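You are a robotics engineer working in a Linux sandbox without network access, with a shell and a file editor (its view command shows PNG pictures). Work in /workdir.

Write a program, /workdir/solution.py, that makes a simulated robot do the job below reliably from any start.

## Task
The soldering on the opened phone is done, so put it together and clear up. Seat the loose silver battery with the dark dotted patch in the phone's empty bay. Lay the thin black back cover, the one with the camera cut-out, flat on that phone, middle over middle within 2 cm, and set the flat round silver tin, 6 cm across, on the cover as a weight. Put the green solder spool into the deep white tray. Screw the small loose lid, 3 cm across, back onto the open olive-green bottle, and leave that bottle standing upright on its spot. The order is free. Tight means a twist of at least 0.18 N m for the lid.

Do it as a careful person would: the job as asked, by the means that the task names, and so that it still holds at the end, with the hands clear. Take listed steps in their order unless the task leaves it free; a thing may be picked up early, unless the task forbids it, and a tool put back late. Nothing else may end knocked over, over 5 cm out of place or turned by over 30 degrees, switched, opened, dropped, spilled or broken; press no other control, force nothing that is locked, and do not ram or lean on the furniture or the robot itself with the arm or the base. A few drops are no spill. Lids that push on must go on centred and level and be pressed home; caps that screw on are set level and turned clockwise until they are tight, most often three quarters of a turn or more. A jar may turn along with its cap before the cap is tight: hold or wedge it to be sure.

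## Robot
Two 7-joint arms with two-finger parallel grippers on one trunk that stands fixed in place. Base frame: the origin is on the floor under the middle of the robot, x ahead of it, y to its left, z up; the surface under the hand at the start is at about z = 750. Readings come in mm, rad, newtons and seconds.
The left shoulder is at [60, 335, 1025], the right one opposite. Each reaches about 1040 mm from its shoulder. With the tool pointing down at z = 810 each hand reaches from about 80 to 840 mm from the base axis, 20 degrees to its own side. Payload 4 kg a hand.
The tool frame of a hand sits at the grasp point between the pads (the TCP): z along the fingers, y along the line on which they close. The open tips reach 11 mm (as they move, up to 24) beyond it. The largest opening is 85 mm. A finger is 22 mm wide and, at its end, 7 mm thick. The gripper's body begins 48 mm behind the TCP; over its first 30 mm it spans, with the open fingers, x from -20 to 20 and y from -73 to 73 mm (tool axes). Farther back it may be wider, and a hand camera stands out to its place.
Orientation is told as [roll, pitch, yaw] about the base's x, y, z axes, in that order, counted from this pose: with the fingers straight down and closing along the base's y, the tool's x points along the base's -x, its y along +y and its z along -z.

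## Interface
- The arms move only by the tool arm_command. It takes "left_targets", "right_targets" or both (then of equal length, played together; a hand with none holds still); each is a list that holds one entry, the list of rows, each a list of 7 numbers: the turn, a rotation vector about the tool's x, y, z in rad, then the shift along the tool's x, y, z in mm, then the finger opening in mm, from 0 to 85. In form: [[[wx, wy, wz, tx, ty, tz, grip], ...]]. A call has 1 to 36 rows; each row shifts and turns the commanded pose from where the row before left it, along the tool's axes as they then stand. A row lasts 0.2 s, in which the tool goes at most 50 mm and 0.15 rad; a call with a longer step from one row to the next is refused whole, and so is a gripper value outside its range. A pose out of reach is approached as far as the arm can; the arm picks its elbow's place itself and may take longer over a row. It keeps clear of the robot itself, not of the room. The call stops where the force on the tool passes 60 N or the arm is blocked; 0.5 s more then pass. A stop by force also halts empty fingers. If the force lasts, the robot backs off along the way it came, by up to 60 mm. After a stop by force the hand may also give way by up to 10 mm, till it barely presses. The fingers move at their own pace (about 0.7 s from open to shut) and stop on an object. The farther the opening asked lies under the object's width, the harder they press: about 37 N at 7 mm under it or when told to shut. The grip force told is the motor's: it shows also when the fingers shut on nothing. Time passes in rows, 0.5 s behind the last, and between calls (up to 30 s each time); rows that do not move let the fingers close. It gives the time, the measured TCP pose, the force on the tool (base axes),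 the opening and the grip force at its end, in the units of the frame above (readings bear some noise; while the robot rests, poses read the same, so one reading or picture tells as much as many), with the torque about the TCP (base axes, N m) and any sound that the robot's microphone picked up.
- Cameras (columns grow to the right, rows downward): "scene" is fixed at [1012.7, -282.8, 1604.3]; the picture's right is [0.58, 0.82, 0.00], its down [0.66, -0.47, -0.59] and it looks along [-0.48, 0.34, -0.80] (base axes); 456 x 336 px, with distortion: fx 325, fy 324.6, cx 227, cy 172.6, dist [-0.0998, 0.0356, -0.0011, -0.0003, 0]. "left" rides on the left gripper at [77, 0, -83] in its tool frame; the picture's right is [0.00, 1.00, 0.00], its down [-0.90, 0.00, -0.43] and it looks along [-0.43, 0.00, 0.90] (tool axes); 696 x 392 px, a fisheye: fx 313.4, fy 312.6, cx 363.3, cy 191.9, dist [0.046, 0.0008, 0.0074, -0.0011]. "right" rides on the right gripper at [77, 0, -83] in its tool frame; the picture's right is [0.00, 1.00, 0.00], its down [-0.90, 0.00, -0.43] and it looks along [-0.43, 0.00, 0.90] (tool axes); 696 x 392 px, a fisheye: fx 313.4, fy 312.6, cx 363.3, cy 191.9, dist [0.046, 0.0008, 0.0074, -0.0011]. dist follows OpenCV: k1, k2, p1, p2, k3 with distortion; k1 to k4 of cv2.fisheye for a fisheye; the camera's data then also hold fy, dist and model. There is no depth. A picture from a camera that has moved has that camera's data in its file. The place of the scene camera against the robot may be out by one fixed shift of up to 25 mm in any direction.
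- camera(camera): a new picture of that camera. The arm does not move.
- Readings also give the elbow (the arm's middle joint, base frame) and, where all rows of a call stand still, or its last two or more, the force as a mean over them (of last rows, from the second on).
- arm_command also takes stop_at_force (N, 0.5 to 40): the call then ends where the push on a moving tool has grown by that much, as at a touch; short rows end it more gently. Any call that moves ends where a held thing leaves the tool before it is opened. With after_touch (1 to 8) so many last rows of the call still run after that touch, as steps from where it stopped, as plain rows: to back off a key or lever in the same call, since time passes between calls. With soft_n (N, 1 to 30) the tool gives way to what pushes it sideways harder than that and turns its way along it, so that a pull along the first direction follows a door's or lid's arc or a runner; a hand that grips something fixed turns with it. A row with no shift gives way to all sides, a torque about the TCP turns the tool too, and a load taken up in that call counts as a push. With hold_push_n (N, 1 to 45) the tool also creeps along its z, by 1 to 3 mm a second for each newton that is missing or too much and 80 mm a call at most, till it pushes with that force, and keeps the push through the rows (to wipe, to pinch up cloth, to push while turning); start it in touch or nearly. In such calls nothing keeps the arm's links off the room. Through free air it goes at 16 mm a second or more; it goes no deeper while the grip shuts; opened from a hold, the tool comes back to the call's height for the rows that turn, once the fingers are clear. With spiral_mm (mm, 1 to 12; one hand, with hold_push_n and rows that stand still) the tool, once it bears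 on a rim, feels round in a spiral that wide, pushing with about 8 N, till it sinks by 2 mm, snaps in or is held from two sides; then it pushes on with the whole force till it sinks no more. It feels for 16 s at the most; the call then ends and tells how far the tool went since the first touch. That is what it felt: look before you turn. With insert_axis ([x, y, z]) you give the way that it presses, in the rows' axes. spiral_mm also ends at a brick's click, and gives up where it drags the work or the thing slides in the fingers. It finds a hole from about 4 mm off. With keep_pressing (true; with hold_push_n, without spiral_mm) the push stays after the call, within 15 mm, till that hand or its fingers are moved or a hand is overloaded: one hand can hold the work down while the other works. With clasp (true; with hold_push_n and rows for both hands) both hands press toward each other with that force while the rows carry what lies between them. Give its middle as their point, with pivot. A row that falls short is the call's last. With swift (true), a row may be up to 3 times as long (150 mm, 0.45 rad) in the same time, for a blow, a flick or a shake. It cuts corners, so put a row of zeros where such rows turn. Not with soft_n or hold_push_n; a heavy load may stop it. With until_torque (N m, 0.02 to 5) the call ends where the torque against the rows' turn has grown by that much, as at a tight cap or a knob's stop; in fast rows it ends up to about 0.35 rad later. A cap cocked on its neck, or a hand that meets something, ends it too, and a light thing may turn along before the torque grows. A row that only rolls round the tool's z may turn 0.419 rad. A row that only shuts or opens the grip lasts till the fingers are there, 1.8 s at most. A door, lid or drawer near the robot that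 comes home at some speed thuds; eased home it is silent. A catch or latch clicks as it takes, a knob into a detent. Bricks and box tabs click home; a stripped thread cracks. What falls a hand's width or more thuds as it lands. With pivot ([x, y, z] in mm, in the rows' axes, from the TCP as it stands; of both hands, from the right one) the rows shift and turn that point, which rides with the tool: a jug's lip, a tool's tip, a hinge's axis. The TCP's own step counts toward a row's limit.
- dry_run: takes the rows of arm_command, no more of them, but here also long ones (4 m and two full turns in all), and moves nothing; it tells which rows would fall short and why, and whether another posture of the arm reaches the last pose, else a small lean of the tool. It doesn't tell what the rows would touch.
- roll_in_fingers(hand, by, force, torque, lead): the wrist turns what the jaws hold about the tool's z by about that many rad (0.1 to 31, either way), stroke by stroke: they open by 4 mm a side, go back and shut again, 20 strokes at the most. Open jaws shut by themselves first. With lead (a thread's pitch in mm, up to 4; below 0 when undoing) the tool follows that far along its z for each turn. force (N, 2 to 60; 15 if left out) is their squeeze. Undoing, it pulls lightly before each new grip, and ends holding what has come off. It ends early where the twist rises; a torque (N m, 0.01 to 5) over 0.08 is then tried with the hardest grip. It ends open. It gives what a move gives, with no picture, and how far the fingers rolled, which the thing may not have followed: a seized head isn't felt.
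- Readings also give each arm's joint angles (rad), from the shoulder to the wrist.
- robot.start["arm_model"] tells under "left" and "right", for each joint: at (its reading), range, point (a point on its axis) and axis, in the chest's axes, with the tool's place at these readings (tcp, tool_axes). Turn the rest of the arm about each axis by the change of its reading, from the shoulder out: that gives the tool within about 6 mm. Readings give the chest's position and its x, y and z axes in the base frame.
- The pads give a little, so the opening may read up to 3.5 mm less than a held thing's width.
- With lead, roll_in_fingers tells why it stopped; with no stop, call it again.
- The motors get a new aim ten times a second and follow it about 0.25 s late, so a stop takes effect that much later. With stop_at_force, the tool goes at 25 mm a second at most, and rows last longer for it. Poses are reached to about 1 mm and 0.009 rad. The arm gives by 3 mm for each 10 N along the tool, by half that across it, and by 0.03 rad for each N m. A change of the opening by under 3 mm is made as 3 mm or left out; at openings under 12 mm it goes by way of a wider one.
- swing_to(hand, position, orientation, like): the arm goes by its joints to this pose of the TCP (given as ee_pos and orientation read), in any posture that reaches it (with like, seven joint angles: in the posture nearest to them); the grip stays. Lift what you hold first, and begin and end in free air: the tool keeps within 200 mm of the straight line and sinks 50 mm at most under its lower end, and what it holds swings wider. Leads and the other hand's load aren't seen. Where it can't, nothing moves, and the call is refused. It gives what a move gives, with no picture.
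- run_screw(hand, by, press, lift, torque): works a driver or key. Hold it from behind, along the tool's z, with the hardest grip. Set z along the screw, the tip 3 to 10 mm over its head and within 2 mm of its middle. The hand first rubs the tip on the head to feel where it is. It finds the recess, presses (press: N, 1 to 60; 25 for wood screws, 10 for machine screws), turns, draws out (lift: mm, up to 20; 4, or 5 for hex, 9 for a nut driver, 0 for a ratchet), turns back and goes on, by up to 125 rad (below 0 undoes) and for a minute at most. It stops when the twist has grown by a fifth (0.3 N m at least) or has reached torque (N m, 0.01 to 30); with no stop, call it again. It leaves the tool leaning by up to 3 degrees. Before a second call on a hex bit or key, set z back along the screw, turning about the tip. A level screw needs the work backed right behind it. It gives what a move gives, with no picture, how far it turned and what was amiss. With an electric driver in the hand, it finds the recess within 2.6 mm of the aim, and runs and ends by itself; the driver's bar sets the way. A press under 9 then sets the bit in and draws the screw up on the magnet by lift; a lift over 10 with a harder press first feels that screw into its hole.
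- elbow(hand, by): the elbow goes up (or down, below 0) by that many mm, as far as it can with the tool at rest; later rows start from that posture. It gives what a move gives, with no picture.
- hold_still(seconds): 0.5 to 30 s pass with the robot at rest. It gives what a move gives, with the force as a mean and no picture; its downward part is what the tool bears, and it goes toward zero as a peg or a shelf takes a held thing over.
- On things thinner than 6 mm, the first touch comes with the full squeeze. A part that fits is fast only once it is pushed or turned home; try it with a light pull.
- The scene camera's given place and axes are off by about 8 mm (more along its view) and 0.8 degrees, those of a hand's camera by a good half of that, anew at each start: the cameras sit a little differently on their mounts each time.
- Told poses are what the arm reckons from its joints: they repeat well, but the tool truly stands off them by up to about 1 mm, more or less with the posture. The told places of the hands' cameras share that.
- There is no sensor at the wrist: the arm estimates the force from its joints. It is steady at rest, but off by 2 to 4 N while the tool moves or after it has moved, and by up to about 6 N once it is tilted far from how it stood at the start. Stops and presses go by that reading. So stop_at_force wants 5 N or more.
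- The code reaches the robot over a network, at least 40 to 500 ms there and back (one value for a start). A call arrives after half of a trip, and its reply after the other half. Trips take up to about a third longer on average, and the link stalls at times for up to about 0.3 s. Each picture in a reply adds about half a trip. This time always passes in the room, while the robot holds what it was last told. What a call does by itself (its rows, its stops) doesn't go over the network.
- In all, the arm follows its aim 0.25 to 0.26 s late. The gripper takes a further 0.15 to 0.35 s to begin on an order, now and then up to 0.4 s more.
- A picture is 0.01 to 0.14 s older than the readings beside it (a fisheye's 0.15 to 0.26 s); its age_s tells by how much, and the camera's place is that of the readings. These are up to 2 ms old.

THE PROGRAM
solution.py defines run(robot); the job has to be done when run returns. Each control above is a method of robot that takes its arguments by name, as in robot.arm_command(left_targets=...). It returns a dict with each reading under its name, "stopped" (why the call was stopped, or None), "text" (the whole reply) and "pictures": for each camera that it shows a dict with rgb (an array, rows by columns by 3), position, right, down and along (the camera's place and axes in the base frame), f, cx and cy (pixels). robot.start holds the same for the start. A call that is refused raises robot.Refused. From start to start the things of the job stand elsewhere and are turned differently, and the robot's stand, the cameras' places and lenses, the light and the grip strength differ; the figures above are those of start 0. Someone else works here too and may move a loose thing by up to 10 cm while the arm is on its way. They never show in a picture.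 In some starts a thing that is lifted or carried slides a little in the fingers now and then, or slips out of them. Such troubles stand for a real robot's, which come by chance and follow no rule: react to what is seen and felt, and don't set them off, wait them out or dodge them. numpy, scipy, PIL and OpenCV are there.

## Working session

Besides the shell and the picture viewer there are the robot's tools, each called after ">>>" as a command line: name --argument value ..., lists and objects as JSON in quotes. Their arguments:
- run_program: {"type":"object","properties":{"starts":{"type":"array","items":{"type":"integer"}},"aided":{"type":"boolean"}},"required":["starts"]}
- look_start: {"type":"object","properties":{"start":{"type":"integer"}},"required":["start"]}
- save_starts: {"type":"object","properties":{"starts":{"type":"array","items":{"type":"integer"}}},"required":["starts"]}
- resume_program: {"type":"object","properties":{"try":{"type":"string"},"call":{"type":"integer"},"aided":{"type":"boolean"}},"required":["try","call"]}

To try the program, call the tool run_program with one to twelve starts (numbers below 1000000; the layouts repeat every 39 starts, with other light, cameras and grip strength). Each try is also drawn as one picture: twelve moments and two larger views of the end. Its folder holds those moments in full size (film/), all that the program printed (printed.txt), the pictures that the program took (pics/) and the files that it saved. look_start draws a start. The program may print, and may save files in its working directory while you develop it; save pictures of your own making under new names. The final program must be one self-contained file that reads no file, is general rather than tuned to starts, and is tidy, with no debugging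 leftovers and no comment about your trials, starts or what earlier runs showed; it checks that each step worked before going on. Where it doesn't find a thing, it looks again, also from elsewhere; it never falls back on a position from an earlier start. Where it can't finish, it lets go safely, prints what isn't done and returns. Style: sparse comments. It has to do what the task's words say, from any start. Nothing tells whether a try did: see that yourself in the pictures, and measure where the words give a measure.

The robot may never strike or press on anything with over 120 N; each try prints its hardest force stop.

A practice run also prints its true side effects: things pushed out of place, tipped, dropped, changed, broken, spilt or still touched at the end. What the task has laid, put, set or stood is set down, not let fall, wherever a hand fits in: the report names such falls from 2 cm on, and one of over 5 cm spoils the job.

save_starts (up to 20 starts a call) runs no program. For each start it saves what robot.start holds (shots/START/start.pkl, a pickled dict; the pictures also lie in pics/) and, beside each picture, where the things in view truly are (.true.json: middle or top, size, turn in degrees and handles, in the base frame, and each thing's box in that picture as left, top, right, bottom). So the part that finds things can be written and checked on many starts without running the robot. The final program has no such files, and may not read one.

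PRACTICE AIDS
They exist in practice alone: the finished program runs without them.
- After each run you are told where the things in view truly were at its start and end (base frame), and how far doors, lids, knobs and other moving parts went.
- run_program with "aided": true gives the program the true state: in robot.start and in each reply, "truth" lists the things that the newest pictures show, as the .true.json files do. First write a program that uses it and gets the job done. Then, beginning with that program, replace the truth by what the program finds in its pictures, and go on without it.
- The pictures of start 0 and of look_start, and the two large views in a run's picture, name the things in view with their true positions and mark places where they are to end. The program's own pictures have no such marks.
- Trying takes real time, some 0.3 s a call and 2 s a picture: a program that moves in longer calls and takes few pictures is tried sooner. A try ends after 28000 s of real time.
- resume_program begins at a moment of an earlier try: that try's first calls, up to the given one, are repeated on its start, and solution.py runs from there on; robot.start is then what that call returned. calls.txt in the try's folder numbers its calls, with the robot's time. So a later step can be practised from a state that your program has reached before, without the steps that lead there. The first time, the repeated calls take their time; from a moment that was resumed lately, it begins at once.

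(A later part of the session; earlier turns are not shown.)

```bash
cd /workdir; ls; cat mk.sh; wc -l src/*.py; cat src/a_head.py src/b_view.py
```

```text
cal1.py
ds.py
e1.py
e2.py
e3.py
e4.py
e5.py
e6.py
e7.py
e8.py
fin.py
final.py
j.py
lib.py
mk.sh
pics
pv.py
q0.npy
runs
shots
slide.py
solution.py
src
src_021
src_026
src_028
start0
t1.py
t10.py
t11.py
t12.py
t13.py
t2.py
t3.py
t4.py
t5.py
t9.py
tab.py
tab.txt
v
xcore.py
cd /workdir/src; cat a_head.py b_view.py c_find.py d_arm.py e_job.py > ../final.py; if [ "$1" = final ]; then cp ../final.py ../solution.py; else cat ../final.py dev.py > ../solution.py; fi; python -c "compile(open('/workdir/solution.py').read(),'s','exec')"; wc -l ../final.py
   62 src/a_head.py
  112 src/b_view.py
  248 src/c_find.py
  116 src/d_arm.py
   50 src/dev.py
  683 src/e_job.py
   25 src/exp.py
   28 src/x_collect.py
   15 src/x_lid.py
 1339 total
import collections
import contextlib
import copy
import itertools

import cv2
import numpy as np
from scipy.ndimage import gaussian_filter1d
from scipy.optimize import least_squares, minimize
from scipy.spatial.transform import Rotation

TABLE = 750.0
SHOULDER = {"left": np.array([60.0, 335.0, 1025.0]), "right": np.array([60.0, -335.0, 1025.0])}
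WRIST = 309.5
CAMERA = np.array([77.0, 0.0, -83.0])
LEVEL = np.diag([-1.0, 1.0, -1.0])
UP = np.array([0.0, 0.0, 1.0])
STILL = [0.0] * 6
rad = np.radians


class Trouble(Exception):
    """A step did not go as planned."""


def wrap(angle):
    return (angle + np.pi) % (2 * np.pi) - np.pi


def unit(angle):
    return np.array([np.cos(angle), np.sin(angle)])


def at(xy, z):
    return np.array([xy[0], xy[1], z], float)


def apart(a, b):
    return float(np.hypot(a[0] - b[0], a[1] - b[1]))


def bearing(point, hand="left"):
    return float(np.arctan2(point[1] - SHOULDER[hand][1], point[0] - SHOULDER[hand][0]))


def tipped(lean):
    """The turn by a rotation vector that lies level."""
    return Rotation.from_rotvec(at(lean, 0)).as_matrix()


def frame(heading, tilt, roll=0.0):
    """Tool axes whose camera side faces `heading` and whose fingers point that way by `tilt`."""
    x = at(unit(heading) * np.cos(tilt), np.sin(tilt))
    z = at(unit(heading) * np.sin(tilt), -np.cos(tilt))
    return tipped(unit(heading) * roll) @ np.column_stack([x, np.cross(z, x), z])


def tip_depth(gap, tilt=0.0):
    """How far the lowest corner of a finger lies under the TCP."""
    reach = np.interp(gap, [0, 15, 32, 50, 65, 75, 85], [24.1, 24.3, 23.5, 20.8, 17.7, 14.5, 11.0])
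    return float(reach * np.cos(tilt) + 11 * np.sin(abs(tilt)))


class View:
    """A hand camera's picture; `mount` corrects its given pose (mrad, then mm, in its own axes)."""

    def __init__(self, picture, gap, mount=(0.0,) * 6, white=(1.0, 1.0, 1.0)):
        self.picture, self.gap = picture, gap
        self.focal = np.array([picture["f"], picture["fy"]])
        self.middle = np.array([picture["cx"], picture["cy"]])
        given = np.array([picture["right"], picture["down"], picture["along"]], float).T
        turn, shift = Rotation.from_rotvec(np.array(mount[:3]) / 1000).as_matrix(), np.array(mount[3:])
        self.axes = given @ turn
        self.position = np.array(picture["position"], float) + given @ shift
        self.image = np.asarray(picture["rgb"], np.float32) / np.float32(white)
        self.soft = cv2.GaussianBlur(self.image, (0, 0), 0.7)
        self.clear = self.free_pixels(turn, shift)

    def bend(self, angle):
        k, square = self.picture["dist"], angle * angle
        return 1 + square * (k[0] + square * (k[1] + square * (k[2] + square * k[3])))

    def lens(self, local):
        off = np.hypot(local[..., 0], local[..., 1]) + 1e-9
        angle = np.minimum(np.arctan2(off, local[..., 2]), 1.4)
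        return local[..., :2] * (angle * self.bend(angle) / off)[..., None] * self.focal + self.middle

    def pixels(self, points):
        return self.lens((np.asarray(points, float) - self.position) @ self.axes)

    def rays(self, pixels):
        """Unit directions in the camera's own axes."""
        flat = (pixels - self.middle) / self.focal
        angle = bent = np.linalg.norm(flat, axis=-1) + 1e-9
        for _ in range(8):
            angle = bent / self.bend(angle)
        return np.concatenate([flat * (np.sin(angle) / bent)[..., None], np.cos(angle)[..., None]], -1)

    def free_pixels(self, turn, shift):
        """Pixels that show neither the fingers nor the dark edge of the lens."""
        clear = np.zeros(self.image.shape[:2], np.uint8)
        cv2.circle(clear, tuple(int(v) for v in self.middle), 335, 1, -1)
        clear[:3], clear[-3:] = 0, 0
        half, tip = self.gap / 2, tip_depth(self.gap)
        pad = [(half - 1.5, tip + 2), (half + 10, tip + 2), (half - 1.5, tip - 42), (half + 22, tip - 42)]
        link = [(half + 2, tip - 42), (half + 26, tip - 42), (10, -54), (72, -54)]
        to_camera = np.array([[0, 1, 0], [-0.903, 0, -0.43], [-0.43, 0, 0.903]])
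        for side, (outline, depth) in itertools.product((-1, 1), ((pad, 14), (link, 21))):
            corners = np.array([(x, side * y, z) for y, z in outline for x in (-depth, depth)])
            local = ((corners - CAMERA) @ to_camera.T - shift) @ turn
            cv2.fillConvexPoly(clear, cv2.convexHull(self.lens(local).astype(np.int32)), 0)
        return clear

    def levelled(self, thing):
        """This view in a world that is turned so that the leaning thing lies level."""
        view, back, centre = copy.copy(self), tipped(thing.lean).T, at(thing.xy, thing.z)
        view.position, view.axes = centre + back @ (self.position - centre), back @ self.axes
        return view

    def hide(self, points):
        """Leave out the pixels that a held thing with these corners covers."""
        cv2.fillConvexPoly(self.clear, cv2.convexHull(self.pixels(points).astype(np.int32)), 0)

    def sample(self, points, blur=False):
        """Colours at a grid of points, and where these are in view."""
        uv = self.pixels(points).astype(np.float32)
        colours = cv2.remap(self.soft if blur else self.image, uv, None, cv2.INTER_LINEAR, borderMode=cv2.BORDER_REPLICATE)
        return colours, cv2.remap(self.clear, uv, None, cv2.INTER_NEAREST) > 0

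    def shows(self, centre, radius):
        """The share of a level square that is in view."""
        return self.sample(grid(centre, (radius, radius), radius / 4, centre[2]))[1].mean()


def grid(centre, half, step, z, yaw=0.0):
    """Level grid of points; rows run along `yaw`, columns to the left of it."""
    along, across = (np.arange(-round(h / step), round(h / step) + 1) * step for h in half)
    xy = np.asarray(centre[:2]) + along[:, None, None] * unit(yaw) + across[None, :, None] * unit(yaw + np.pi / 2)
    return np.dstack([xy, np.full(xy.shape[:2], z)])


def calibrate(views):
    """The mount error under which the rays to matched features meet best."""
    sift, features = cv2.SIFT_create(1500, contrastThreshold=0.02), []
    points = grid((600, 60), (330, 400), 0.7, TABLE + 6)
    for view in views:
        colours, seen = view.sample(points)
        grey = colours.mean(axis=2)
        grey = np.clip(grey * 200 / np.percentile(grey[seen], 90), 0, 255).astype(np.uint8)
        near = seen & (np.linalg.norm(points - view.position, axis=2) < 460)
        keys, marks = sift.detectAndCompute(grey, cv2.erode(near.astype(np.uint8), np.ones((15, 15))))
        if len(keys) > 10:
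            places = points[0, 0] + 0.7 * np.array([(k.pt[1] - 0.25, k.pt[0] - 0.25, 0) for k in keys])
            features.append((view, places, marks, view.rays(view.pixels(places))))
    pairs = []
    for a, b in itertools.combinations(features, 2):
        good = [(m.queryIdx, m.trainIdx) for m, n in cv2.BFMatcher().knnMatch(a[2], b[2], k=2)
                if m.distance < 0.75 * n.distance and apart(a[1][m.queryIdx], b[1][m.trainIdx]) < 35]
        if len(good) >= 8:
            first, second = np.array(good).T
            pairs.append((a[0], a[3][first], b[0], b[3][second]))

    def misses(mount):
        turn, out = Rotation.from_rotvec(mount[:3] / 1000).as_matrix(), [mount / [8, 8, 8, 4, 4, 4]]
        for a, rays_a, b, rays_b in pairs:
            rays_a, rays_b = rays_a @ (a.axes @ turn).T, rays_b @ (b.axes @ turn).T
            base = b.position - a.position + (b.axes - a.axes) @ mount[3:]
            scale = np.sqrt((np.cross(base, rays_a) ** 2).sum(1) + (np.cross(base, rays_b) ** 2).sum(1))
            out.append(np.cross(rays_a, rays_b) @ base / scale * a.focal[0] / 0.4)
        return np.concatenate(out)

    mount = least_squares(misses, np.zeros(6), loss="soft_l1").x
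    return least_squares(misses, mount, loss="cauchy").x
```

```bash
cd /workdir; cat src/c_find.py src/d_arm.py
```

```text
def line(start, end):
    """Edge elements: u, v and the direction of the normal."""
    count = max(2, round(apart(start, end) / 2.5))
    normal = np.arctan2(end[1] - start[1], end[0] - start[0]) + np.pi / 2
    return np.column_stack([np.linspace(start, end, count), np.full(count, normal)])


def box(back, front, right, left, corner=2.0):
    return np.vstack([line((back + corner, v), (front - corner, v)) for v in (right, left)]
                     + [line((u, right + corner), (u, left - corner)) for u in (back, front)])


def ring(radius, u=0.0, v=0.0, count=40):
    angles = np.linspace(0, 2 * np.pi, count, endpoint=False)
    return np.column_stack([u + radius * np.cos(angles), v + radius * np.sin(angles), angles])


def patch(back, front, right, left):
    return np.array(list(itertools.product(np.linspace(back, front, 9), np.linspace(right, left, 9))))


def band(inner, outer):
    return np.vstack([ring(radius, count=20)[:, :2] for radius in np.linspace(inner, outer, 4)])


def light(colours):
    return np.median(colours.mean(axis=1))


def tint(colours):
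    return np.median(np.ptp(colours, axis=1) / (colours.max(axis=1) + 0.05))


def mottle(colours):
    return np.subtract(*np.percentile(colours.mean(axis=1), [90, 10])) / (light(colours) + 0.1)


def ramp(value, bad, good):
    return float(np.clip((value - bad) / (good - bad), 0, 1))


def like_battery(look):
    body, dots = look(patch(6, 38, -25, 25)), look(patch(-34, -6, -22, 21))
    return [ramp(light(body), 0.25, 0.42), ramp(tint(body), 0.3, 0.18), ramp(light(dots) / light(body), 0.97, 0.8)]


def like_phone(look):
    bay, board = look(patch(8, 55, -25, 25)), look(patch(-72, -32, -30, 30))
    plate, beside = look(patch(67, 74, -26, -14)), look(patch(66, 76, 14, 30))
    return [ramp(tint(bay), 0.35, 0.2), ramp(tint(board), 0.45, 0.3), ramp(mottle(board), 0.12, 0.3),
            ramp(light(plate) / light(beside), 0.95, 1.15)]


def like_cover(look):
    body = look(patch(-25, 55, -30, 30))
    label = look(patch(64, 70, -22, 20))
    return [ramp(light(body), 0.62, 0.45), ramp(tint(body), 0.35, 0.22), ramp(light(label) / light(body), 0.95, 1.12)]


def like_lid(look):
    top, rim, around = look(band(2, 10)), look(band(11.5, 13.5)), look(band(20, 24))
    change = np.median(np.linalg.norm(around - np.median(top, axis=0), axis=1))
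    return [ramp(tint(top), 0.3, 0.18), ramp(tint(rim), 0.3, 0.2), ramp(mottle(top), 1.1, 0.75),
            ramp(light(rim) / light(top), 0.6, 0.78), ramp(light(top), 0.2, 0.3), ramp(change, 0.05, 0.15)]


def like_tin(look):
    top = look(band(3, 22))
    return [ramp(light(top), 0.35, 0.55), ramp(tint(top), 0.2, 0.12), ramp(mottle(top), 0.35, 0.2)]


def like_spool(look):
    hub, top, rim = look(band(1, 5)), look(band(12, 21)), look(band(23, 25))
    green = np.percentile((rim[:, 1] - np.maximum(rim[:, 0], rim[:, 2])) / (rim[:, 1] + 0.1), 75)
    return [ramp(light(hub) / light(top), 0.85, 0.6), ramp(green, 0.0, 0.05), ramp(tint(top), 0.55, 0.4)]


def olive(colours):
    red, green, blue = colours.T
    return np.mean((green > 1.3 * blue) & (green > 0.95 * red) & (green < 1.4 * red))


def like_bottle(look):
    return [ramp(olive(look(band(19, 24), 30)), 0.1, 0.3), ramp(light(look(band(1, 8))), 0.4, 0.26)]


def like_capped(look):
    top = look(band(2, 12))
    return [ramp(olive(look(band(19, 24), 30)), 0.05, 0.2), ramp(light(top), 0.15, 0.25), ramp(olive(top), 0.4, 0.2)]


def like_tray(look):
    floor = look(patch(-80, 80, -38, 38))
    bare = np.mean(floor.mean(axis=1) > 0.7 * light(floor))
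    return [ramp(light(floor), 0.45, 0.62), ramp(tint(floor), 0.22, 0.13), ramp(bare, 0.55, 0.7)]


Shape = collections.namedtuple("Shape", "name top height radius period enough looks edges")
Find = collections.namedtuple("Find", "xy yaw z score lean", defaults=[1.0, np.zeros(2)])
BATTERY = Shape("battery", TABLE + 6, 4, 55, 2 * np.pi, 0.8, like_battery,
                np.vstack([box(-44.5, 44.5, -32.5, 32.5), box(-37.6, -2, -26.2, 24)]))
PHONE = Shape("phone", TABLE + 9, 7, 88, 2 * np.pi, 0.8, like_phone,
              np.vstack([box(-79.4, 79.3, -36, 36, 8), box(65, 76, -28.3, -11.6, 1), line((-72.6, -28), (-72.6, -12))]))
COVER = Shape("cover", TABLE + 15.5, 2.5, 88, 2 * np.pi, 0.7, like_cover,
              np.vstack([box(-80.5, 80.5, -37, 37, 8), ring(14.5, -55, -19), box(62, 72, -27, 23)]))
LID = Shape("lid", TABLE + 12.5, 10.5, 16, 0, 0.86, like_lid, ring(15.8))
TIN = Shape("tin", TABLE + 14, 14, 30, 0, 0.68, like_tin, np.vstack([ring(27), ring(30)]))
SPOOL = Shape("spool", TABLE + 28, 26, 25, 0, 0.65, like_spool, np.vstack([ring(7.5), ring(25)]))
BOTTLE = Shape("bottle", TABLE + 83, 83, 26, 0, 0.6, like_bottle, ring(13))
CAPPED = Shape("bottle", TABLE + 86.5, 86.5, 26, 0, 0.6, like_capped, ring(15.8))
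TRAY = Shape("tray", TABLE + 32, 32, 120, np.pi, 0.76, like_tray, box(-104, 104, -59, 59, 10))


def spread(local, xy, yaw):
    return np.asarray(xy[:2]) + local[:, :1] * unit(yaw) + local[:, 1:2] * unit(yaw + np.pi / 2)


def raised(xy, z):
    return np.concatenate([xy, np.full(xy.shape[:-1] + (1,), z)], -1)


def merit(view, points):
    """Pixels a square millimetre: the weight of a view at these points."""
    away = view.position - points
    return view.focal[0] ** 2 * np.maximum(away[..., 2], 0) / np.linalg.norm(away, axis=-1) ** 3


def edge_field(views, points, step):
    """Edge strength and doubled edge direction on a grid, merged over the views."""
    total, weights = np.zeros(points.shape[:2] + (2,), np.float32), np.full(points.shape[:2], 1e-3, np.float32)
    for view in views:
        colours, seen = view.sample(points, blur=True)
        tone = cv2.GaussianBlur(np.sqrt(colours + 0.02), (0, 0), 0.6)
        du, dv = (cv2.Sobel(tone, -1, *order, scale=1 / (8 * step)) for order in ((0, 1), (1, 0)))
        uu, vv, uv = (du * du).sum(2), (dv * dv).sum(2), (du * dv).sum(2)
        weight = cv2.erode(seen.astype(np.uint8), np.ones((3, 3))) * merit(view, points) ** 2
        total += np.dstack([uu - vv, 2 * uv]) * (weight / (uu + vv + 0.01 ** 2))[..., None]
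        weights += weight
    return total / weights[..., None], weights


def candidates(shape, views, centre, half, z, count):
    """Poses at which the shape's edges lie best on those in the pictures."""
    step = 1.5 if shape.radius < 40 else 2.0
    reach = int(np.linalg.norm(shape.edges[:, :2], axis=1).max() / step) + 2
    points = grid(centre, np.add(half, reach * step), step, z)
    field = cv2.GaussianBlur(edge_field(views, points, step)[0], (0, 0), 0.7)
    best = turns = 0
    for yaw in np.arange(0, shape.period or 0.01, 2.2 * step / shape.radius):
        rows, columns = (np.round(spread(shape.edges, (0, 0), yaw) / step).astype(int) + reach).T
        mask = np.zeros((2 * reach + 1, 2 * reach + 1, 2), np.float32)
        np.add.at(mask, (rows, columns), unit(2 * (shape.edges[:, 2] + yaw)).T)
        match = cv2.matchTemplate(field, mask, cv2.TM_CCORR)
        best, turns = np.maximum(match, best), np.where(match > best, yaw, turns)
    peaks = np.argwhere(best >= cv2.dilate(best, np.ones((9, 9))))
    peaks = sorted(map(tuple, peaks), key=lambda peak: -best[peak])[:count]
    return [(points[row + reach, column + reach, :2], float(turns[row, column])) for row, column in peaks]


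def fit(shape, views, xy, yaw, z, window=4.0):
    """Shift the shape a little onto the strongest edges next to it; a round one may swell, another turn."""
    offsets = np.arange(-window - 3, window + 3.01, 0.25)
    turn, swell = 1 / shape.radius if shape.period else 0, 0.0
    for span in (window, 1.0):
        places, normals = spread(shape.edges, xy, yaw), unit(shape.edges[:, 2] + yaw).T
        points = raised(places[:, None] + (offsets[:, None] + swell) * normals[:, None], z)
        votes = np.zeros(points.shape[:2])
        for view in views:
            colours, seen = view.sample(points, blur=True)
            tone = gaussian_filter1d(np.sqrt(colours + 0.02), 2, axis=1, order=1)
            slope = np.linalg.norm(tone, axis=2) * 4
            weight = seen.all(axis=1) * merit(view, points[:, 0]) ** 2
            votes += weight[:, None] * (slope / (slope.max(axis=1, keepdims=True) + 0.01)) ** 2
        lever = places - xy
        third = turn * (lever[:, 0] * normals[:, 1] - lever[:, 1] * normals[:, 0]) if turn else np.full(len(lever), 0.3)
        effect, steps = np.column_stack([normals, third]), np.linspace(-span, span, 11)
        moves = np.array(sorted(itertools.product(steps, repeat=3), key=np.linalg.norm))
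        index = np.clip((moves @ effect.T - offsets[0]) / 0.25, 0, len(offsets) - 1.001)
        low, each = index.astype(int), np.arange(len(places))
        move = moves[(votes[each, low] * (low + 1 - index) + votes[each, low + 1] * (index - low)).sum(1).argmax()]
        xy, yaw, swell = xy + move[:2], yaw + move[2] * turn, 0.0 if turn else 0.3 * move[2]
    return xy, wrap(yaw)


def rating(shape, views, xy, yaw, z):
    """From 0 to 1: how well edges and colours bear the shape out at this pose."""
    half = np.abs(shape.edges[:, :2]).max(axis=0) + 5
    field, weights = edge_field(views, grid(xy, half, 1.0, z, yaw), 1.0)
    support = []
    for offset in (-1, 0, 1):
        cells = tuple(np.round(shape.edges[:, :2] + offset * unit(shape.edges[:, 2]).T + np.round(half)).astype(int).T)
        support.append((field[cells] * unit(2 * shape.edges[:, 2]).T).sum(1))
    shown = weights[cells] > 0.01
    if shown.mean() < 0.3:
        return 0.0
    verdicts = []
    for view in views:
        def look(local, drop=0.0):
            colours, seen = view.sample(raised(spread(local, xy, yaw), z - drop)[None])
            return colours[seen] if seen.mean() > 0.3 else np.full((1, 3), np.nan)
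        marks = [mark for mark in shape.looks(look) if np.isfinite(mark)]
        if marks:
            verdicts.append((min(marks), merit(view, at(xy, z)) ** 2 + 1e-6))
    looks = np.average([v for v, _ in verdicts], weights=[w for _, w in verdicts]) if verdicts else 0.0
    return float(np.max(support, axis=0)[shown].mean() * ramp(shown.mean(), 0.0, 0.6) * looks)


def best_views(views, point, radius):
    return sorted(views, key=lambda view: -merit(view, point) * view.shows(point, radius))[:3]


def locate(shape, views, centre=(690, 60), half=(420, 400), z=None):
    """The level pose within a rectangle that the pictures bear out best."""
    z, finds = z or shape.top, []
    for xy, yaw in candidates(shape, views, centre, half, z, 12):
        useful = best_views(views, at(xy, z), shape.radius)
        xy, yaw = fit(shape, useful, xy, yaw, z)
        finds.append(Find(xy, yaw, z, rating(shape, useful, xy, yaw, z)))
    return max(finds, key=lambda find: find.score)


def settle(shape, views, find):
    """Fit height and lean as well, for a thing that may have come to lie on others."""
    views, normals = best_views(views, at(find.xy, find.z), shape.radius), unit(shape.edges[:, 2]).T
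    turn = 1 / shape.radius if shape.period else 0

    def moved(step):
        return Find(find.xy + step[:2], find.yaw + step[2] * turn, find.z + step[3], 0, step[4:] * turn)

    def dullness(step, widths):
        pose, total = moved(step), 0.0
        rings = [spread(shape.edges[:, :2] + width * normals, pose.xy, pose.yaw) for width in np.r_[widths, -widths]]
        for view in views:
            colours, seen = view.levelled(pose).sample(raised(np.array(rings), pose.z), blur=True)
            change = np.linalg.norm(np.subtract(*np.split(np.sqrt(colours + 0.02), 2)), axis=2)
            total -= np.mean(np.where(seen.all(axis=0), np.tanh(change / 0.2), 0.3))
        return total

    step = np.zeros(6)
    for widths, size in (((1, 2, 3), 5), ((0.6, 1.2, 2), 3), ((0.5, 1), 1.5)):
        start = step + size * np.vstack([np.zeros(6), np.eye(6)])
        step = minimize(dullness, step, (np.array(widths),), "Nelder-Mead",
                        options={"initial_simplex": start, "xatol": 0.1, "fatol": 1e-3}).x
    step[4:] *= np.linalg.norm(step[4:]) * turn > 0.04
    pose = moved(step)
    return pose._replace(score=rating(shape, [view.levelled(pose) for view in views], *pose[:3]))

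class Arm:
    """One arm, moved by TCP position and the angles heading, tilt and roll."""

    def __init__(self, robot, hand, readings):
        self.robot, self.hand, self.readings = robot, hand, readings
        self.grip = min(85.0, self.gap)
        self.aim, self.axes = self.measured()

    def read(self, name):
        return self.readings[f"{self.hand}_{name}"]

    def measured(self):
        return self.pos, Rotation.from_euler("xyz", self.read("orientation")).as_matrix() @ LEVEL

    @property
    def pos(self):
        return np.array(self.read("ee_pos"), float)

    @property
    def gap(self):
        return float(self.read("finger_gap"))

    @property
    def tilt(self):
        return float(np.arctan2(self.axes[2, 0], -self.axes[2, 2]))

    @property
    def heading(self):
        """Counted on the branch that the last joint is on, so that no turn crosses its stop."""
        spin = self.read("joint angles")[6] * (1 if self.hand == "right" else -1)
        rough = bearing(self.pos, self.hand) + spin
        return rough + wrap(np.arctan2(self.axes[0, 1], -self.axes[1, 1]) - rough)

    @property
    def twisted(self):
        """Whether the elbow has swung far out or the wrist has flipped."""
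        joints = self.read("joint angles")
        return abs(joints[2]) > 1.6 or abs(joints[4]) > 1.8

    def call(self, control, **arguments):
        """Rows count from the commanded pose, which gives way to the measured one after a stop or a miss."""
        self.readings.update(getattr(self.robot, control)(**arguments))
        pos, axes = self.measured()
        if self.readings["stopped"] or np.linalg.norm(pos - self.aim) > 4 or np.abs(axes - self.axes).max() > 0.025:
            self.aim, self.axes = pos, axes
        return self.readings["stopped"]

    def send(self, rows, **options):
        for first in range(0, len(rows), 36):
            part = [[float(v) for v in row] + [float(self.grip)] for row in rows[first:first + 36]]
            for row in part:
                self.aim = self.aim + self.axes @ row[3:6]
                self.axes = self.axes @ Rotation.from_rotvec(row[:3]).as_matrix()
            stopped = self.call("arm_command", **{f"{self.hand}_targets": [part]}, **options)
            if stopped:
                return stopped
        return None

    def poses(self, points, step, heading=None, tilt=None, roll=0.0):
        """Positions and angles through `points`, the turn spread evenly over the whole way."""
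        way = np.array([self.aim, *points], float)
        start, ahead = np.array([self.heading, self.tilt, -np.arcsin(self.axes[2, 1])]), bearing(way[-1], self.hand)
        heading = start[0] if heading is None else ahead + wrap(heading - ahead)
        turn = [heading, start[1] if tilt is None else tilt, roll] - start
        legs = np.linalg.norm(np.diff(way, axis=0), axis=1) + 1e-6
        marks = np.r_[0, np.cumsum(legs)] / legs.sum()
        for leg, begin, end in zip(legs, marks, marks[1:]):
            count = int(np.ceil(max(leg / step, np.linalg.norm(turn) * (end - begin) / 0.125)))
            for share in np.linspace(begin, end, count + 1)[1:]:
                yield np.array([np.interp(share, marks, column) for column in way.T]), start + turn * share

    def rows(self, points, step, *goal):
        rows, here, axes = [], self.aim, self.axes
        for there, angles in self.poses(points, step, *goal):
            turned = frame(*angles)
            rows.append([*Rotation.from_matrix(axes.T @ turned).as_rotvec(), *(axes.T @ (there - here))])
            here, axes = there, turned
        return rows

    def go(self, *points, angles=(), grip=None, step=45.0, pause=False, **options):
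        if grip is not None:
            self.grip = grip
        stopped = self.send(self.rows(points, step, *angles) + [STILL] * (2 if pause else 0), **options)
        if stopped or np.linalg.norm(self.pos - points[-1]) > 25:
            raise Trouble(f"the {self.hand} arm did not get there ({stopped or 'out of reach'})")

    def swing(self, point, heading, tilt, roll=0.0):
        """Go there by the joints, ending with the elbow straight above the arm."""
        side, ahead = 1 if self.hand == "right" else -1, bearing(point, self.hand)
        spin = wrap(heading - ahead)
        like = [side * ahead, 0.5, 0.0, 1.7, 0.0, 1.04 - tilt * np.cos(spin), side * spin]
        turn = Rotation.from_matrix(frame(heading, tilt, roll) @ LEVEL).as_euler("xyz")
        stopped = self.call("swing_to", hand=self.hand, position=[float(v) for v in point],
                            orientation=[float(v) for v in turn], like=[float(v) for v in like])
        if stopped:
            raise Trouble(f"the {self.hand} arm did not get there ({stopped})")

    def set_grip(self, grip):
        self.grip = grip
        self.send([STILL])

    def touch(self, xy, level, angles=()):
        """Sink gently to a touch that is expected with the TCP at `level`; gives the height of the touch."""
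        first = None
        for _ in range(3):
            rows = self.rows([at(xy, min(level + 5, self.pos[2]))], 4.0, *angles)
            rows += [[0, 0, 0, *(self.axes.T @ UP * -1.5)]] * 13
            if not self.send(rows, stop_at_force=6):
                level = self.pos[2] - 6
                continue
            if self.pos[2] < level + 3 or (first and abs(self.pos[2] - first) < 2):
                return self.pos[2]
            first = self.pos[2]
            self.go(self.pos + 4 * UP, angles=angles)
        raise Trouble("no firm touch was felt")
```

```bash
cd /workdir; sed -n 1,360p src/e_job.py
```

```text
# Finger openings; spare: the tips' height over the ground; lift: the load's, with room for it to slide; least tilt.
Grasp = collections.namedtuple("Grasp", "width wide shut spare lift tilt")
Hold = collections.namedtuple("Hold", "shape yaw tilt depth")
GRASPS = {"battery": Grasp(65, 75, 56, -0.4, 46, 0), "cover": Grasp(74, 84, 70, 0.2, 44, 0),
          "lid": Grasp(31.5, 48, 0, 2, 48, 0), "tin": Grasp(60, 78, 45, 1.5, 52, 20),
          "spool": Grasp(50, 68, 35, 3, 64, 20), "bottle": Grasp(51.5, 85, 30, 27, 46, 50)}
# The point looked at, heading, tilt and distance.
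SURVEY = [((510, 220), -140, 15, 290), ((450, -10), -45, 3, 280), ((760, -120), -35, 32, 330),
          ((850, 80), -15, 42, 330), ((790, 280), 0, 30, 330), ((540, 140), 65, 22, 290)]
HIGH = TABLE + 145
BAY = 18.7
# Half the turn of a stroke on the lid; within it the left hand stays clear of the right one's camera.
SWEEP = rad(46)


def viewpoint(xy, heading, tilt, distance):
    axes = frame(heading, tilt)
    return at(xy, TABLE) - axes @ (np.array([-0.33, 0, 0.944]) * distance + CAMERA)


def overreach(point, heading, tilt):
    """How awkward a pose is for the left arm; over 100 it is at or past the arm's limits."""
    stretch = np.linalg.norm(point - frame(heading, tilt)[:, 2] * WRIST - SHOULDER["left"])
    spin = np.degrees(abs(wrap(heading - bearing(point))))
    return 5 * max(stretch - 700, 310 - stretch, 0) + 10 * max(spin - 152, 0)


def hand_balls(point, heading, tilt, gap):
    """Centres and radii of balls that wrap the hand."""
    balls = [(0, 0, -90, 52), (0, 0, -135, 50), (81, 0, -93, 20)]
    for side in (-1, 1):
        balls += [(0, side * (gap / 2 + 3), 6, 12), (0, side * (gap / 2 + 8), -22, 17), (0, side * 50, -58, 24)]
    balls = np.array(balls)
    return point + balls[:, :3] @ frame(heading, tilt).T, balls[:, 3]


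def workable(xy):
    """Whether both hands reach a bottle there well."""
    reach = np.linalg.norm(xy[..., :2] - SHOULDER["left"][:2], axis=-1)
    return (reach > 470) & (reach < 680) & (xy[..., 1] > 140) & (xy[..., 1] < 300)


def aligned(thing, xy, yaw, shift, turn):
    return apart(thing.xy, xy) < shift and abs(wrap(thing.yaw - yaw)) < turn


class Job:
    def __init__(self, robot):
        self.robot = robot
        readings = dict(robot.start)
        self.left, self.right = Arm(robot, "left", readings), Arm(robot, "right", readings)
        self.mount, self.white = np.zeros(6), np.ones(3)
        self.shots, self.overview = [], []
        self.known, self.homes, self.misses = {}, {}, collections.defaultdict(list)
        self.hold = self.rim = None
        self.bottle, self.turned, self.lid_misfits = BOTTLE, 0.0, False

    # Looking

    def snap(self, keep=False):
        shot = self.robot.camera(camera="left")["pictures"]["left"], self.left.gap
        if keep:
            self.shots.append(shot)
        return View(*shot, self.mount, self.white)

    def recalibrate(self):
        self.mount = calibrate([View(*shot) for shot in self.shots])
        return [View(*shot, self.mount, self.white) for shot in self.shots]

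    def survey(self, offset=0.0):
        views = []
        for xy, heading, tilt, distance in SURVEY:
            heading, tilt = rad(heading + offset), rad(tilt)
            self.fly(viewpoint(xy, heading, tilt, distance), heading, tilt, 85)
            views.append(self.snap(keep=not self.overview))
        return views

    def prepare(self):
        self.right.go(self.right.pos + [0, 60, 20], grip=30)
        self.park_right()
        xy, heading, tilt, distance = SURVEY[0]
        self.left.swing(viewpoint(xy, rad(heading), rad(tilt), distance) + 60 * UP, rad(heading), rad(tilt))
        table = [view.sample(grid((860, 120), (90, 200), 5, TABLE)) for view in self.survey()]
        self.white = np.median(np.concatenate([colours[seen] for colours, seen in table]), axis=0)
        self.overview = self.recalibrate()
        for shape in (BOTTLE, TRAY, SPOOL, PHONE, BATTERY, COVER, TIN, LID):
            self.note(shape, locate(shape, self.overview))

    def note(self, shape, find, strictness=1.0):
        """Keep and give a find that is good enough."""
        if find.score < strictness * shape.enough:
            return None
        self.known[shape.name] = find
        return find

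    def confirm(self, shape, view, expected, half=14):
        """The thing's pose if the view shows it close to the expected one."""
        find = locate(shape, [view.levelled(expected)], expected.xy, (half, half), expected.z)
        return self.note(shape, find._replace(lean=expected.lean), 0.85)

    def look_round(self, xy):
        views = []
        for side in (-1, 1):
            heading, point = bearing(xy) - 0.5 * side, xy + 65 * side * unit(bearing(xy) + np.pi / 2)
            tilt = min(rad(np.arange(5, 65, 5)),
                       key=lambda t: overreach(viewpoint(point, heading, t, 280), heading, t) + 20 * abs(t - 0.35))
            self.fly(viewpoint(point, heading, tilt, 280), heading, tilt, 85)
            views.append(self.snap())
        return views

    def where(self, shape):
        """The thing's last known pose; if there is none, it is looked for anew."""
        return self.known.get(shape.name) or self.search(shape)

    def search(self, shape, near=None):
        """Look for a thing that may lie anywhere, also on others: first round `near`, then all over.

        Places where it was missed twice count only in the last look."""
        forms = (BOTTLE, CAPPED) if shape is self.bottle and "lid" in self.homes else (shape,)
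        decoys = [a for (a, _), (b, _) in itertools.combinations(self.misses[shape.name], 2) if apart(a.xy, b.xy) < 20]
        self.known.pop(shape.name, None)
        for offset in (20, -20) if near is None else (0, 20, -20):
            views, area = (self.survey(offset), ()) if offset else (self.look_round(near), (near, (170, 170)))
            for view, decoy in itertools.product(views, decoys if offset >= 0 else []):
                view.hide(raised(decoy.xy + ring(shape.radius + 4)[:, :2], decoy.z))
            finds = [(settle(form, views, locate(form, views, *area, z=TABLE + form.height + rise)), form)
                     for form in forms for rise in (1, 9, 17)]
            find, form = max(finds, key=lambda pair: pair[0].score)
            if not self.note(form, find, 0.92 if offset else 1.0):
                continue
            if form is not shape:
                self.bottle = form
                raise Trouble(f"the bottle turns out to be {'open' if form is BOTTLE else 'capped'}")
            return find
        raise Trouble(f"the {shape.name} was not found")

    def visit(self, shape, pose_for, gap, keep=False):
        """Bring the open hand over the thing, following it if it has been moved."""
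        thing = self.where(shape)
        for _ in range(4):
            point, heading, tilt = pose_for(thing)
            self.fly(point - 70 * frame(heading, tilt)[:, 2], heading, tilt, gap)
            seen = self.confirm(shape, self.snap(keep), thing)
            turn = wrap(seen.yaw - thing.yaw) if seen and shape.period else 0.0
            if seen and abs(turn) < 0.2:
                return seen, wrap(heading + turn), tilt
            if not seen:
                self.misses[shape.name].append((thing, heading))
            thing = seen or self.search(shape, thing.xy)
        raise Trouble(f"the {shape.name} could not be made out from close by")

    # Choosing poses and ways

    def posts(self, but):
        """Upright cylinders (x, y, radius, top) that the hand has to keep off."""
        posts = [(0, 0, 0, 0)]
        if "bottle" in self.known and but.name != "bottle":
            posts += [(*self.known["bottle"].xy, 26, TABLE + 66), (*self.known["bottle"].xy, 16, TABLE + 88)]
        if "tray" in self.known:
            tray = self.known["tray"]
            posts += [(*xy, 3, tray.z) for xy in spread(TRAY.edges[::3], tray.xy, tray.yaw)]
        return np.array(posts)

    def strain(self, shape, point, heading, tilt, bottom=np.inf):
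        """The cost of a pose: reach, and nearness of the hand and of a load with its underside at `bottom`."""
        posts = self.posts(shape)
        centres, radii = hand_balls(point, heading, tilt, GRASPS[shape.name].wide)
        level = np.maximum(np.linalg.norm(centres[:, None, :2] - posts[:, :2], axis=2) - posts[:, 2], 0)
        room = (np.hypot(level, np.maximum(centres[:, 2:] - posts[:, 3], 0)) - radii[:, None]).min()
        for x, y, radius, _ in posts[posts[:, 3] > bottom - min(shape.height, 25)]:
            room = min(room, apart(point, (x, y)) - radius - shape.radius - 8)
        return overreach(point, heading, tilt) + 8 * max(14 - room, 0)

    def clutter(self, shape, xy, headings):
        """For each heading, how unlike the free ground the places of the fingers look."""
        wide = GRASPS[shape.name].wide
        around = band(wide / 2 + 2, wide / 2 + 24)
        points = raised(around + xy, TABLE + 4)
        odd = np.ones(len(points))
        for view in best_views(self.overview, at(xy, TABLE), wide)[:2]:
            colours, seen = view.sample(points[None])
            change = np.sqrt(colours[0]) - np.median(np.sqrt(colours[0]), axis=0)
            odd = np.minimum(odd, np.where(seen[0], 0.5 * abs(change.mean(axis=1)) + 2 * np.ptp(change, axis=1), 1))
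        weights = np.sin(np.arctan2(around[:, 1], around[:, 0]) - np.array(headings)[:, None]) ** 10
        return 300 * (weights @ odd) / weights.sum(axis=1)

    def free_heading(self, shape, point, tilt, picking=False):
        """Cost and heading of the best way to face a round thing."""
        headings = bearing(point) + rad(np.arange(-130, 131, 10))
        costs = np.array([self.strain(shape, point, h, tilt) + 12 * abs(h - bearing(point)) for h in headings])
        if picking:
            costs += self.clutter(shape, point[:2], headings)
            for missed, heading in self.misses[shape.name]:
                costs += 80 * (apart(missed.xy, point) < 20) * np.cos(headings - heading) ** 8
        return costs.min(), headings[costs.argmin()]

    def grasp_pose(self, shape, thing, goal):
        """The pose for taking the thing that also allows setting it down at `goal`."""
        grasp, options = GRASPS[shape.name], []
        for tilt in rad(np.arange(grasp.tilt, 71, 4)):
            rise = grasp.spare + tip_depth(grasp.width, tilt) - shape.height
            here, there = at(thing.xy, thing.z + rise), at(goal.xy, goal.z + rise)
            if shape.period:
                for heading, signed in itertools.product((thing.yaw, thing.yaw + np.pi), (tilt, -tilt)):
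                    end = heading + goal.yaw - thing.yaw
                    cost = self.strain(shape, here, heading, signed) + self.strain(shape, there, end, signed)
                    turn = abs(wrap(heading - bearing(here)) - wrap(end - bearing(there)))
                    options.append((cost + 3 * turn + 300 * tilt, here, heading, signed))
            else:
                cost, heading = self.free_heading(shape, here, tilt, picking=True)
                options.append((cost + self.free_heading(shape, there, tilt)[0] + 100 * tilt, here, heading, tilt))
        return min(options, key=lambda option: option[0])[1:]

    def heading_for(self, goal):
        """The heading with which to set the load down at `goal`."""
        if self.hold.shape.period:
            return goal.yaw - self.hold.yaw
        return self.free_heading(self.hold.shape, at(goal.xy, goal.z + self.hold.depth), self.hold.tilt)[1]

    def route(self, goal, heading, bottom):
        """Points to carry the load through: straight, round the bottle or over it."""
        arm, shape = self.left, self.hold.shape
        routes = [[goal], [at(arm.pos, goal[2] + 60), goal + 60 * UP, goal]]
        if "bottle" in self.known:
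            for radius, angle in itertools.product((110, 150), rad(np.arange(0, 360, 30))):
                via = self.known["bottle"].xy + radius * unit(angle)
                if via[0] < max(arm.pos[0], goal[0]):
                    routes.append([at(via, goal[2]), goal])

        def cost(points):
            worst = max(self.strain(shape, point, *angles[:2], bottom + point[2] - goal[2])
                        for point, angles in arm.poses(points, 20, heading))
            return worst + 0.3 * np.linalg.norm(np.diff([arm.pos, *points], axis=0), axis=1).sum()

        return min(routes, key=cost)

    # Moving

    def park_right(self):
        self.right.swing([730, -190, 1240], rad(12), rad(62))

    def fly(self, point, heading, tilt, gap):
        """Take the empty left hand to a pose, above everything on the table."""
        arm = self.left
        if apart(arm.pos, point) > 30 or abs(wrap(heading - arm.heading)) + abs(tilt - arm.tilt) > 0.3:
            if arm.pos[2] < HIGH - 10:
                arm.go(at(arm.pos, HIGH))
            above = at(point, max(point[2], HIGH))
            if not arm.twisted:
                with contextlib.suppress(Trouble):
                    arm.go(above, angles=(heading, tilt), grip=gap)
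            if arm.twisted or np.linalg.norm(arm.pos - above) > 10:
                arm.go(at(arm.pos, max(arm.pos[2], HIGH + 40)))
                arm.swing(above + 40 * UP, heading, tilt)
        arm.go(point, angles=(heading, tilt), grip=gap, pause=True)

    def holding(self):
        return self.hold is not None and abs(self.left.gap - GRASPS[self.hold.shape.name].width) < 3.5

    def check_hold(self):
        if not self.holding():
            raise Trouble(f"the {self.hold.shape.name} is not in the fingers")

    def close_in(self, arm, point, angles):
        """Bring open fingers round the bottle in short, watched steps: it tips easily."""
        top = self.known["bottle"]
        for back in (46, 23, 0):
            seen = self.confirm(self.bottle, self.snap(), top)
            if not seen or apart(seen.xy, top.xy) > 7:
                raise Trouble("the bottle has been moved")
            arm.go(point - back * frame(*angles)[:, 2], angles=angles, step=5, stop_at_force=8)

    def grip(self, shape, thing, tilt):
        self.left.set_grip(GRASPS[shape.name].shut)
        self.hold = Hold(shape, thing.yaw - self.left.heading, tilt, self.left.pos[2] - thing.z)
        if self.holding():
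            self.homes.setdefault(shape.name, thing)
            self.misses[shape.name].clear()
        return self.holding()

    def pick(self, shape, goal):
        """Take a thing that is to go to `goal`; for a low one the fingers first feel for the ground."""
        arm, grasp = self.left, GRASPS[shape.name]
        thing, heading, tilt = self.visit(shape, lambda seen: self.grasp_pose(shape, seen, goal), grasp.wide)
        ground, rise = thing.z - shape.height, grasp.spare + tip_depth(grasp.width, tilt)
        angles = heading, tilt - thing.lean @ unit(heading + np.pi / 2), thing.lean @ unit(heading)
        xy = thing.xy + (rise - shape.height) * tipped(thing.lean)[:2, 2]
        if shape is self.bottle:
            self.close_in(arm, at(xy, ground + rise), angles)
            self.grip(shape, thing, tilt)
            return self.check_hold()
        depth = tip_depth(arm.gap, tilt)
        arm.go(at(xy, thing.z + depth + 30), angles=angles, step=20)
        felt = arm.touch(xy, ground + depth, angles) - depth
        if felt < ground + max(6, shape.height / 2):
            thing = thing._replace(z=max(thing.z, felt + shape.height - 2.5))
            for level in sorted({max(felt, ground - 2.5), max(felt, ground - 6)}, reverse=True):
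                arm.go(at(xy, level + rise), angles=angles)
                if self.grip(shape, thing, tilt):
                    return
                arm.set_grip(grasp.wide)
        self.hold = None
        self.draw_back(85)
        self.misses[shape.name].append((thing, heading))
        if shape.period and felt > ground + 1:
            self.make_room(thing, grasp.width / 2 + 19, heading)
        self.search(shape, thing.xy)
        raise Trouble(f"the fingers did not get round the {shape.name}")

    def carry(self, xy, heading):
        arm, bottom = self.left, TABLE + GRASPS[self.hold.shape.name].lift
        level = bottom + self.hold.shape.height + self.hold.depth
        arm.go(at(arm.pos, level), step=15)
        self.check_hold()
        arm.go(*self.route(at(xy, level), heading, bottom), angles=(heading, self.hold.tilt), step=30, pause=True)
        self.check_hold()

    def look_past(self):
        """A view without the load, and how far ahead of the TCP that lies; its turn in the fingers is noted."""
        arm, shape, view = self.left, self.hold.shape, self.snap()
        load, ahead = Find(arm.pos[:2], arm.heading + self.hold.yaw, arm.pos[2] - self.hold.depth), 0.0
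        if shape.period:
            seen = locate(shape, [view], load.xy, (14, 14), load.z)
            if seen.score > 0.6 and abs(wrap(seen.yaw - load.yaw)) < 0.1:
                load, ahead = seen, (seen.xy - load.xy) @ unit(arm.heading)
                self.hold = self.hold._replace(yaw=seen.yaw - arm.heading)
        outline = spread(shape.edges[:, :2] + 3 * unit(shape.edges[:, 2]).T, load.xy, load.yaw)
        view.hide(np.vstack([raised(outline, load.z - drop) for drop in (0, shape.height)]))
        return view, ahead

    def set_down(self, goal, ahead=0.0):
        """Lower the load till it rests, open and draw back; gives the height of the tips at the touch."""
        arm, (shape, _, tilt, depth) = self.left, self.hold
        grasp, heading = GRASPS[shape.name], self.heading_for(goal) if shape.period else arm.heading
        xy = goal.xy - ahead * unit(heading)
        arm.go(at(xy, min(arm.pos[2], goal.z + depth + 30)), angles=(heading, tilt), step=20)
        level = arm.touch(xy, goal.z + depth, (heading, tilt))
        self.check_hold()
        sure = abs(level - depth - goal.z) < 5
        self.known[shape.name], self.hold = goal._replace(z=level - depth, score=float(sure)), None
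        arm.set_grip(min(grasp.width + 8, grasp.wide))
        self.draw_back(grasp.wide)
        return level - tip_depth(grasp.width, tilt)

    def draw_back(self, gap):
        arm = self.left
        arm.go(arm.pos + 14 * UP, arm.pos - 70 * arm.axes[:, 2], step=20)
        arm.go(arm.pos, grip=gap, pause=True)

    def check_place(self, shape, half=14):
        """Where the thing is that the hand has just left; a doubtful height is measured anew."""
        left = self.known[shape.name]
        return left.score and self.confirm(shape, self.snap(), left, half) or self.search(shape, left.xy)

    def probe(self, xy, z, heading):
        """The height of the surface at `xy`, felt with the fingers nearly shut."""
        arm, depth = self.left, tip_depth(20)
        above = at(xy, z + depth + 30)
```

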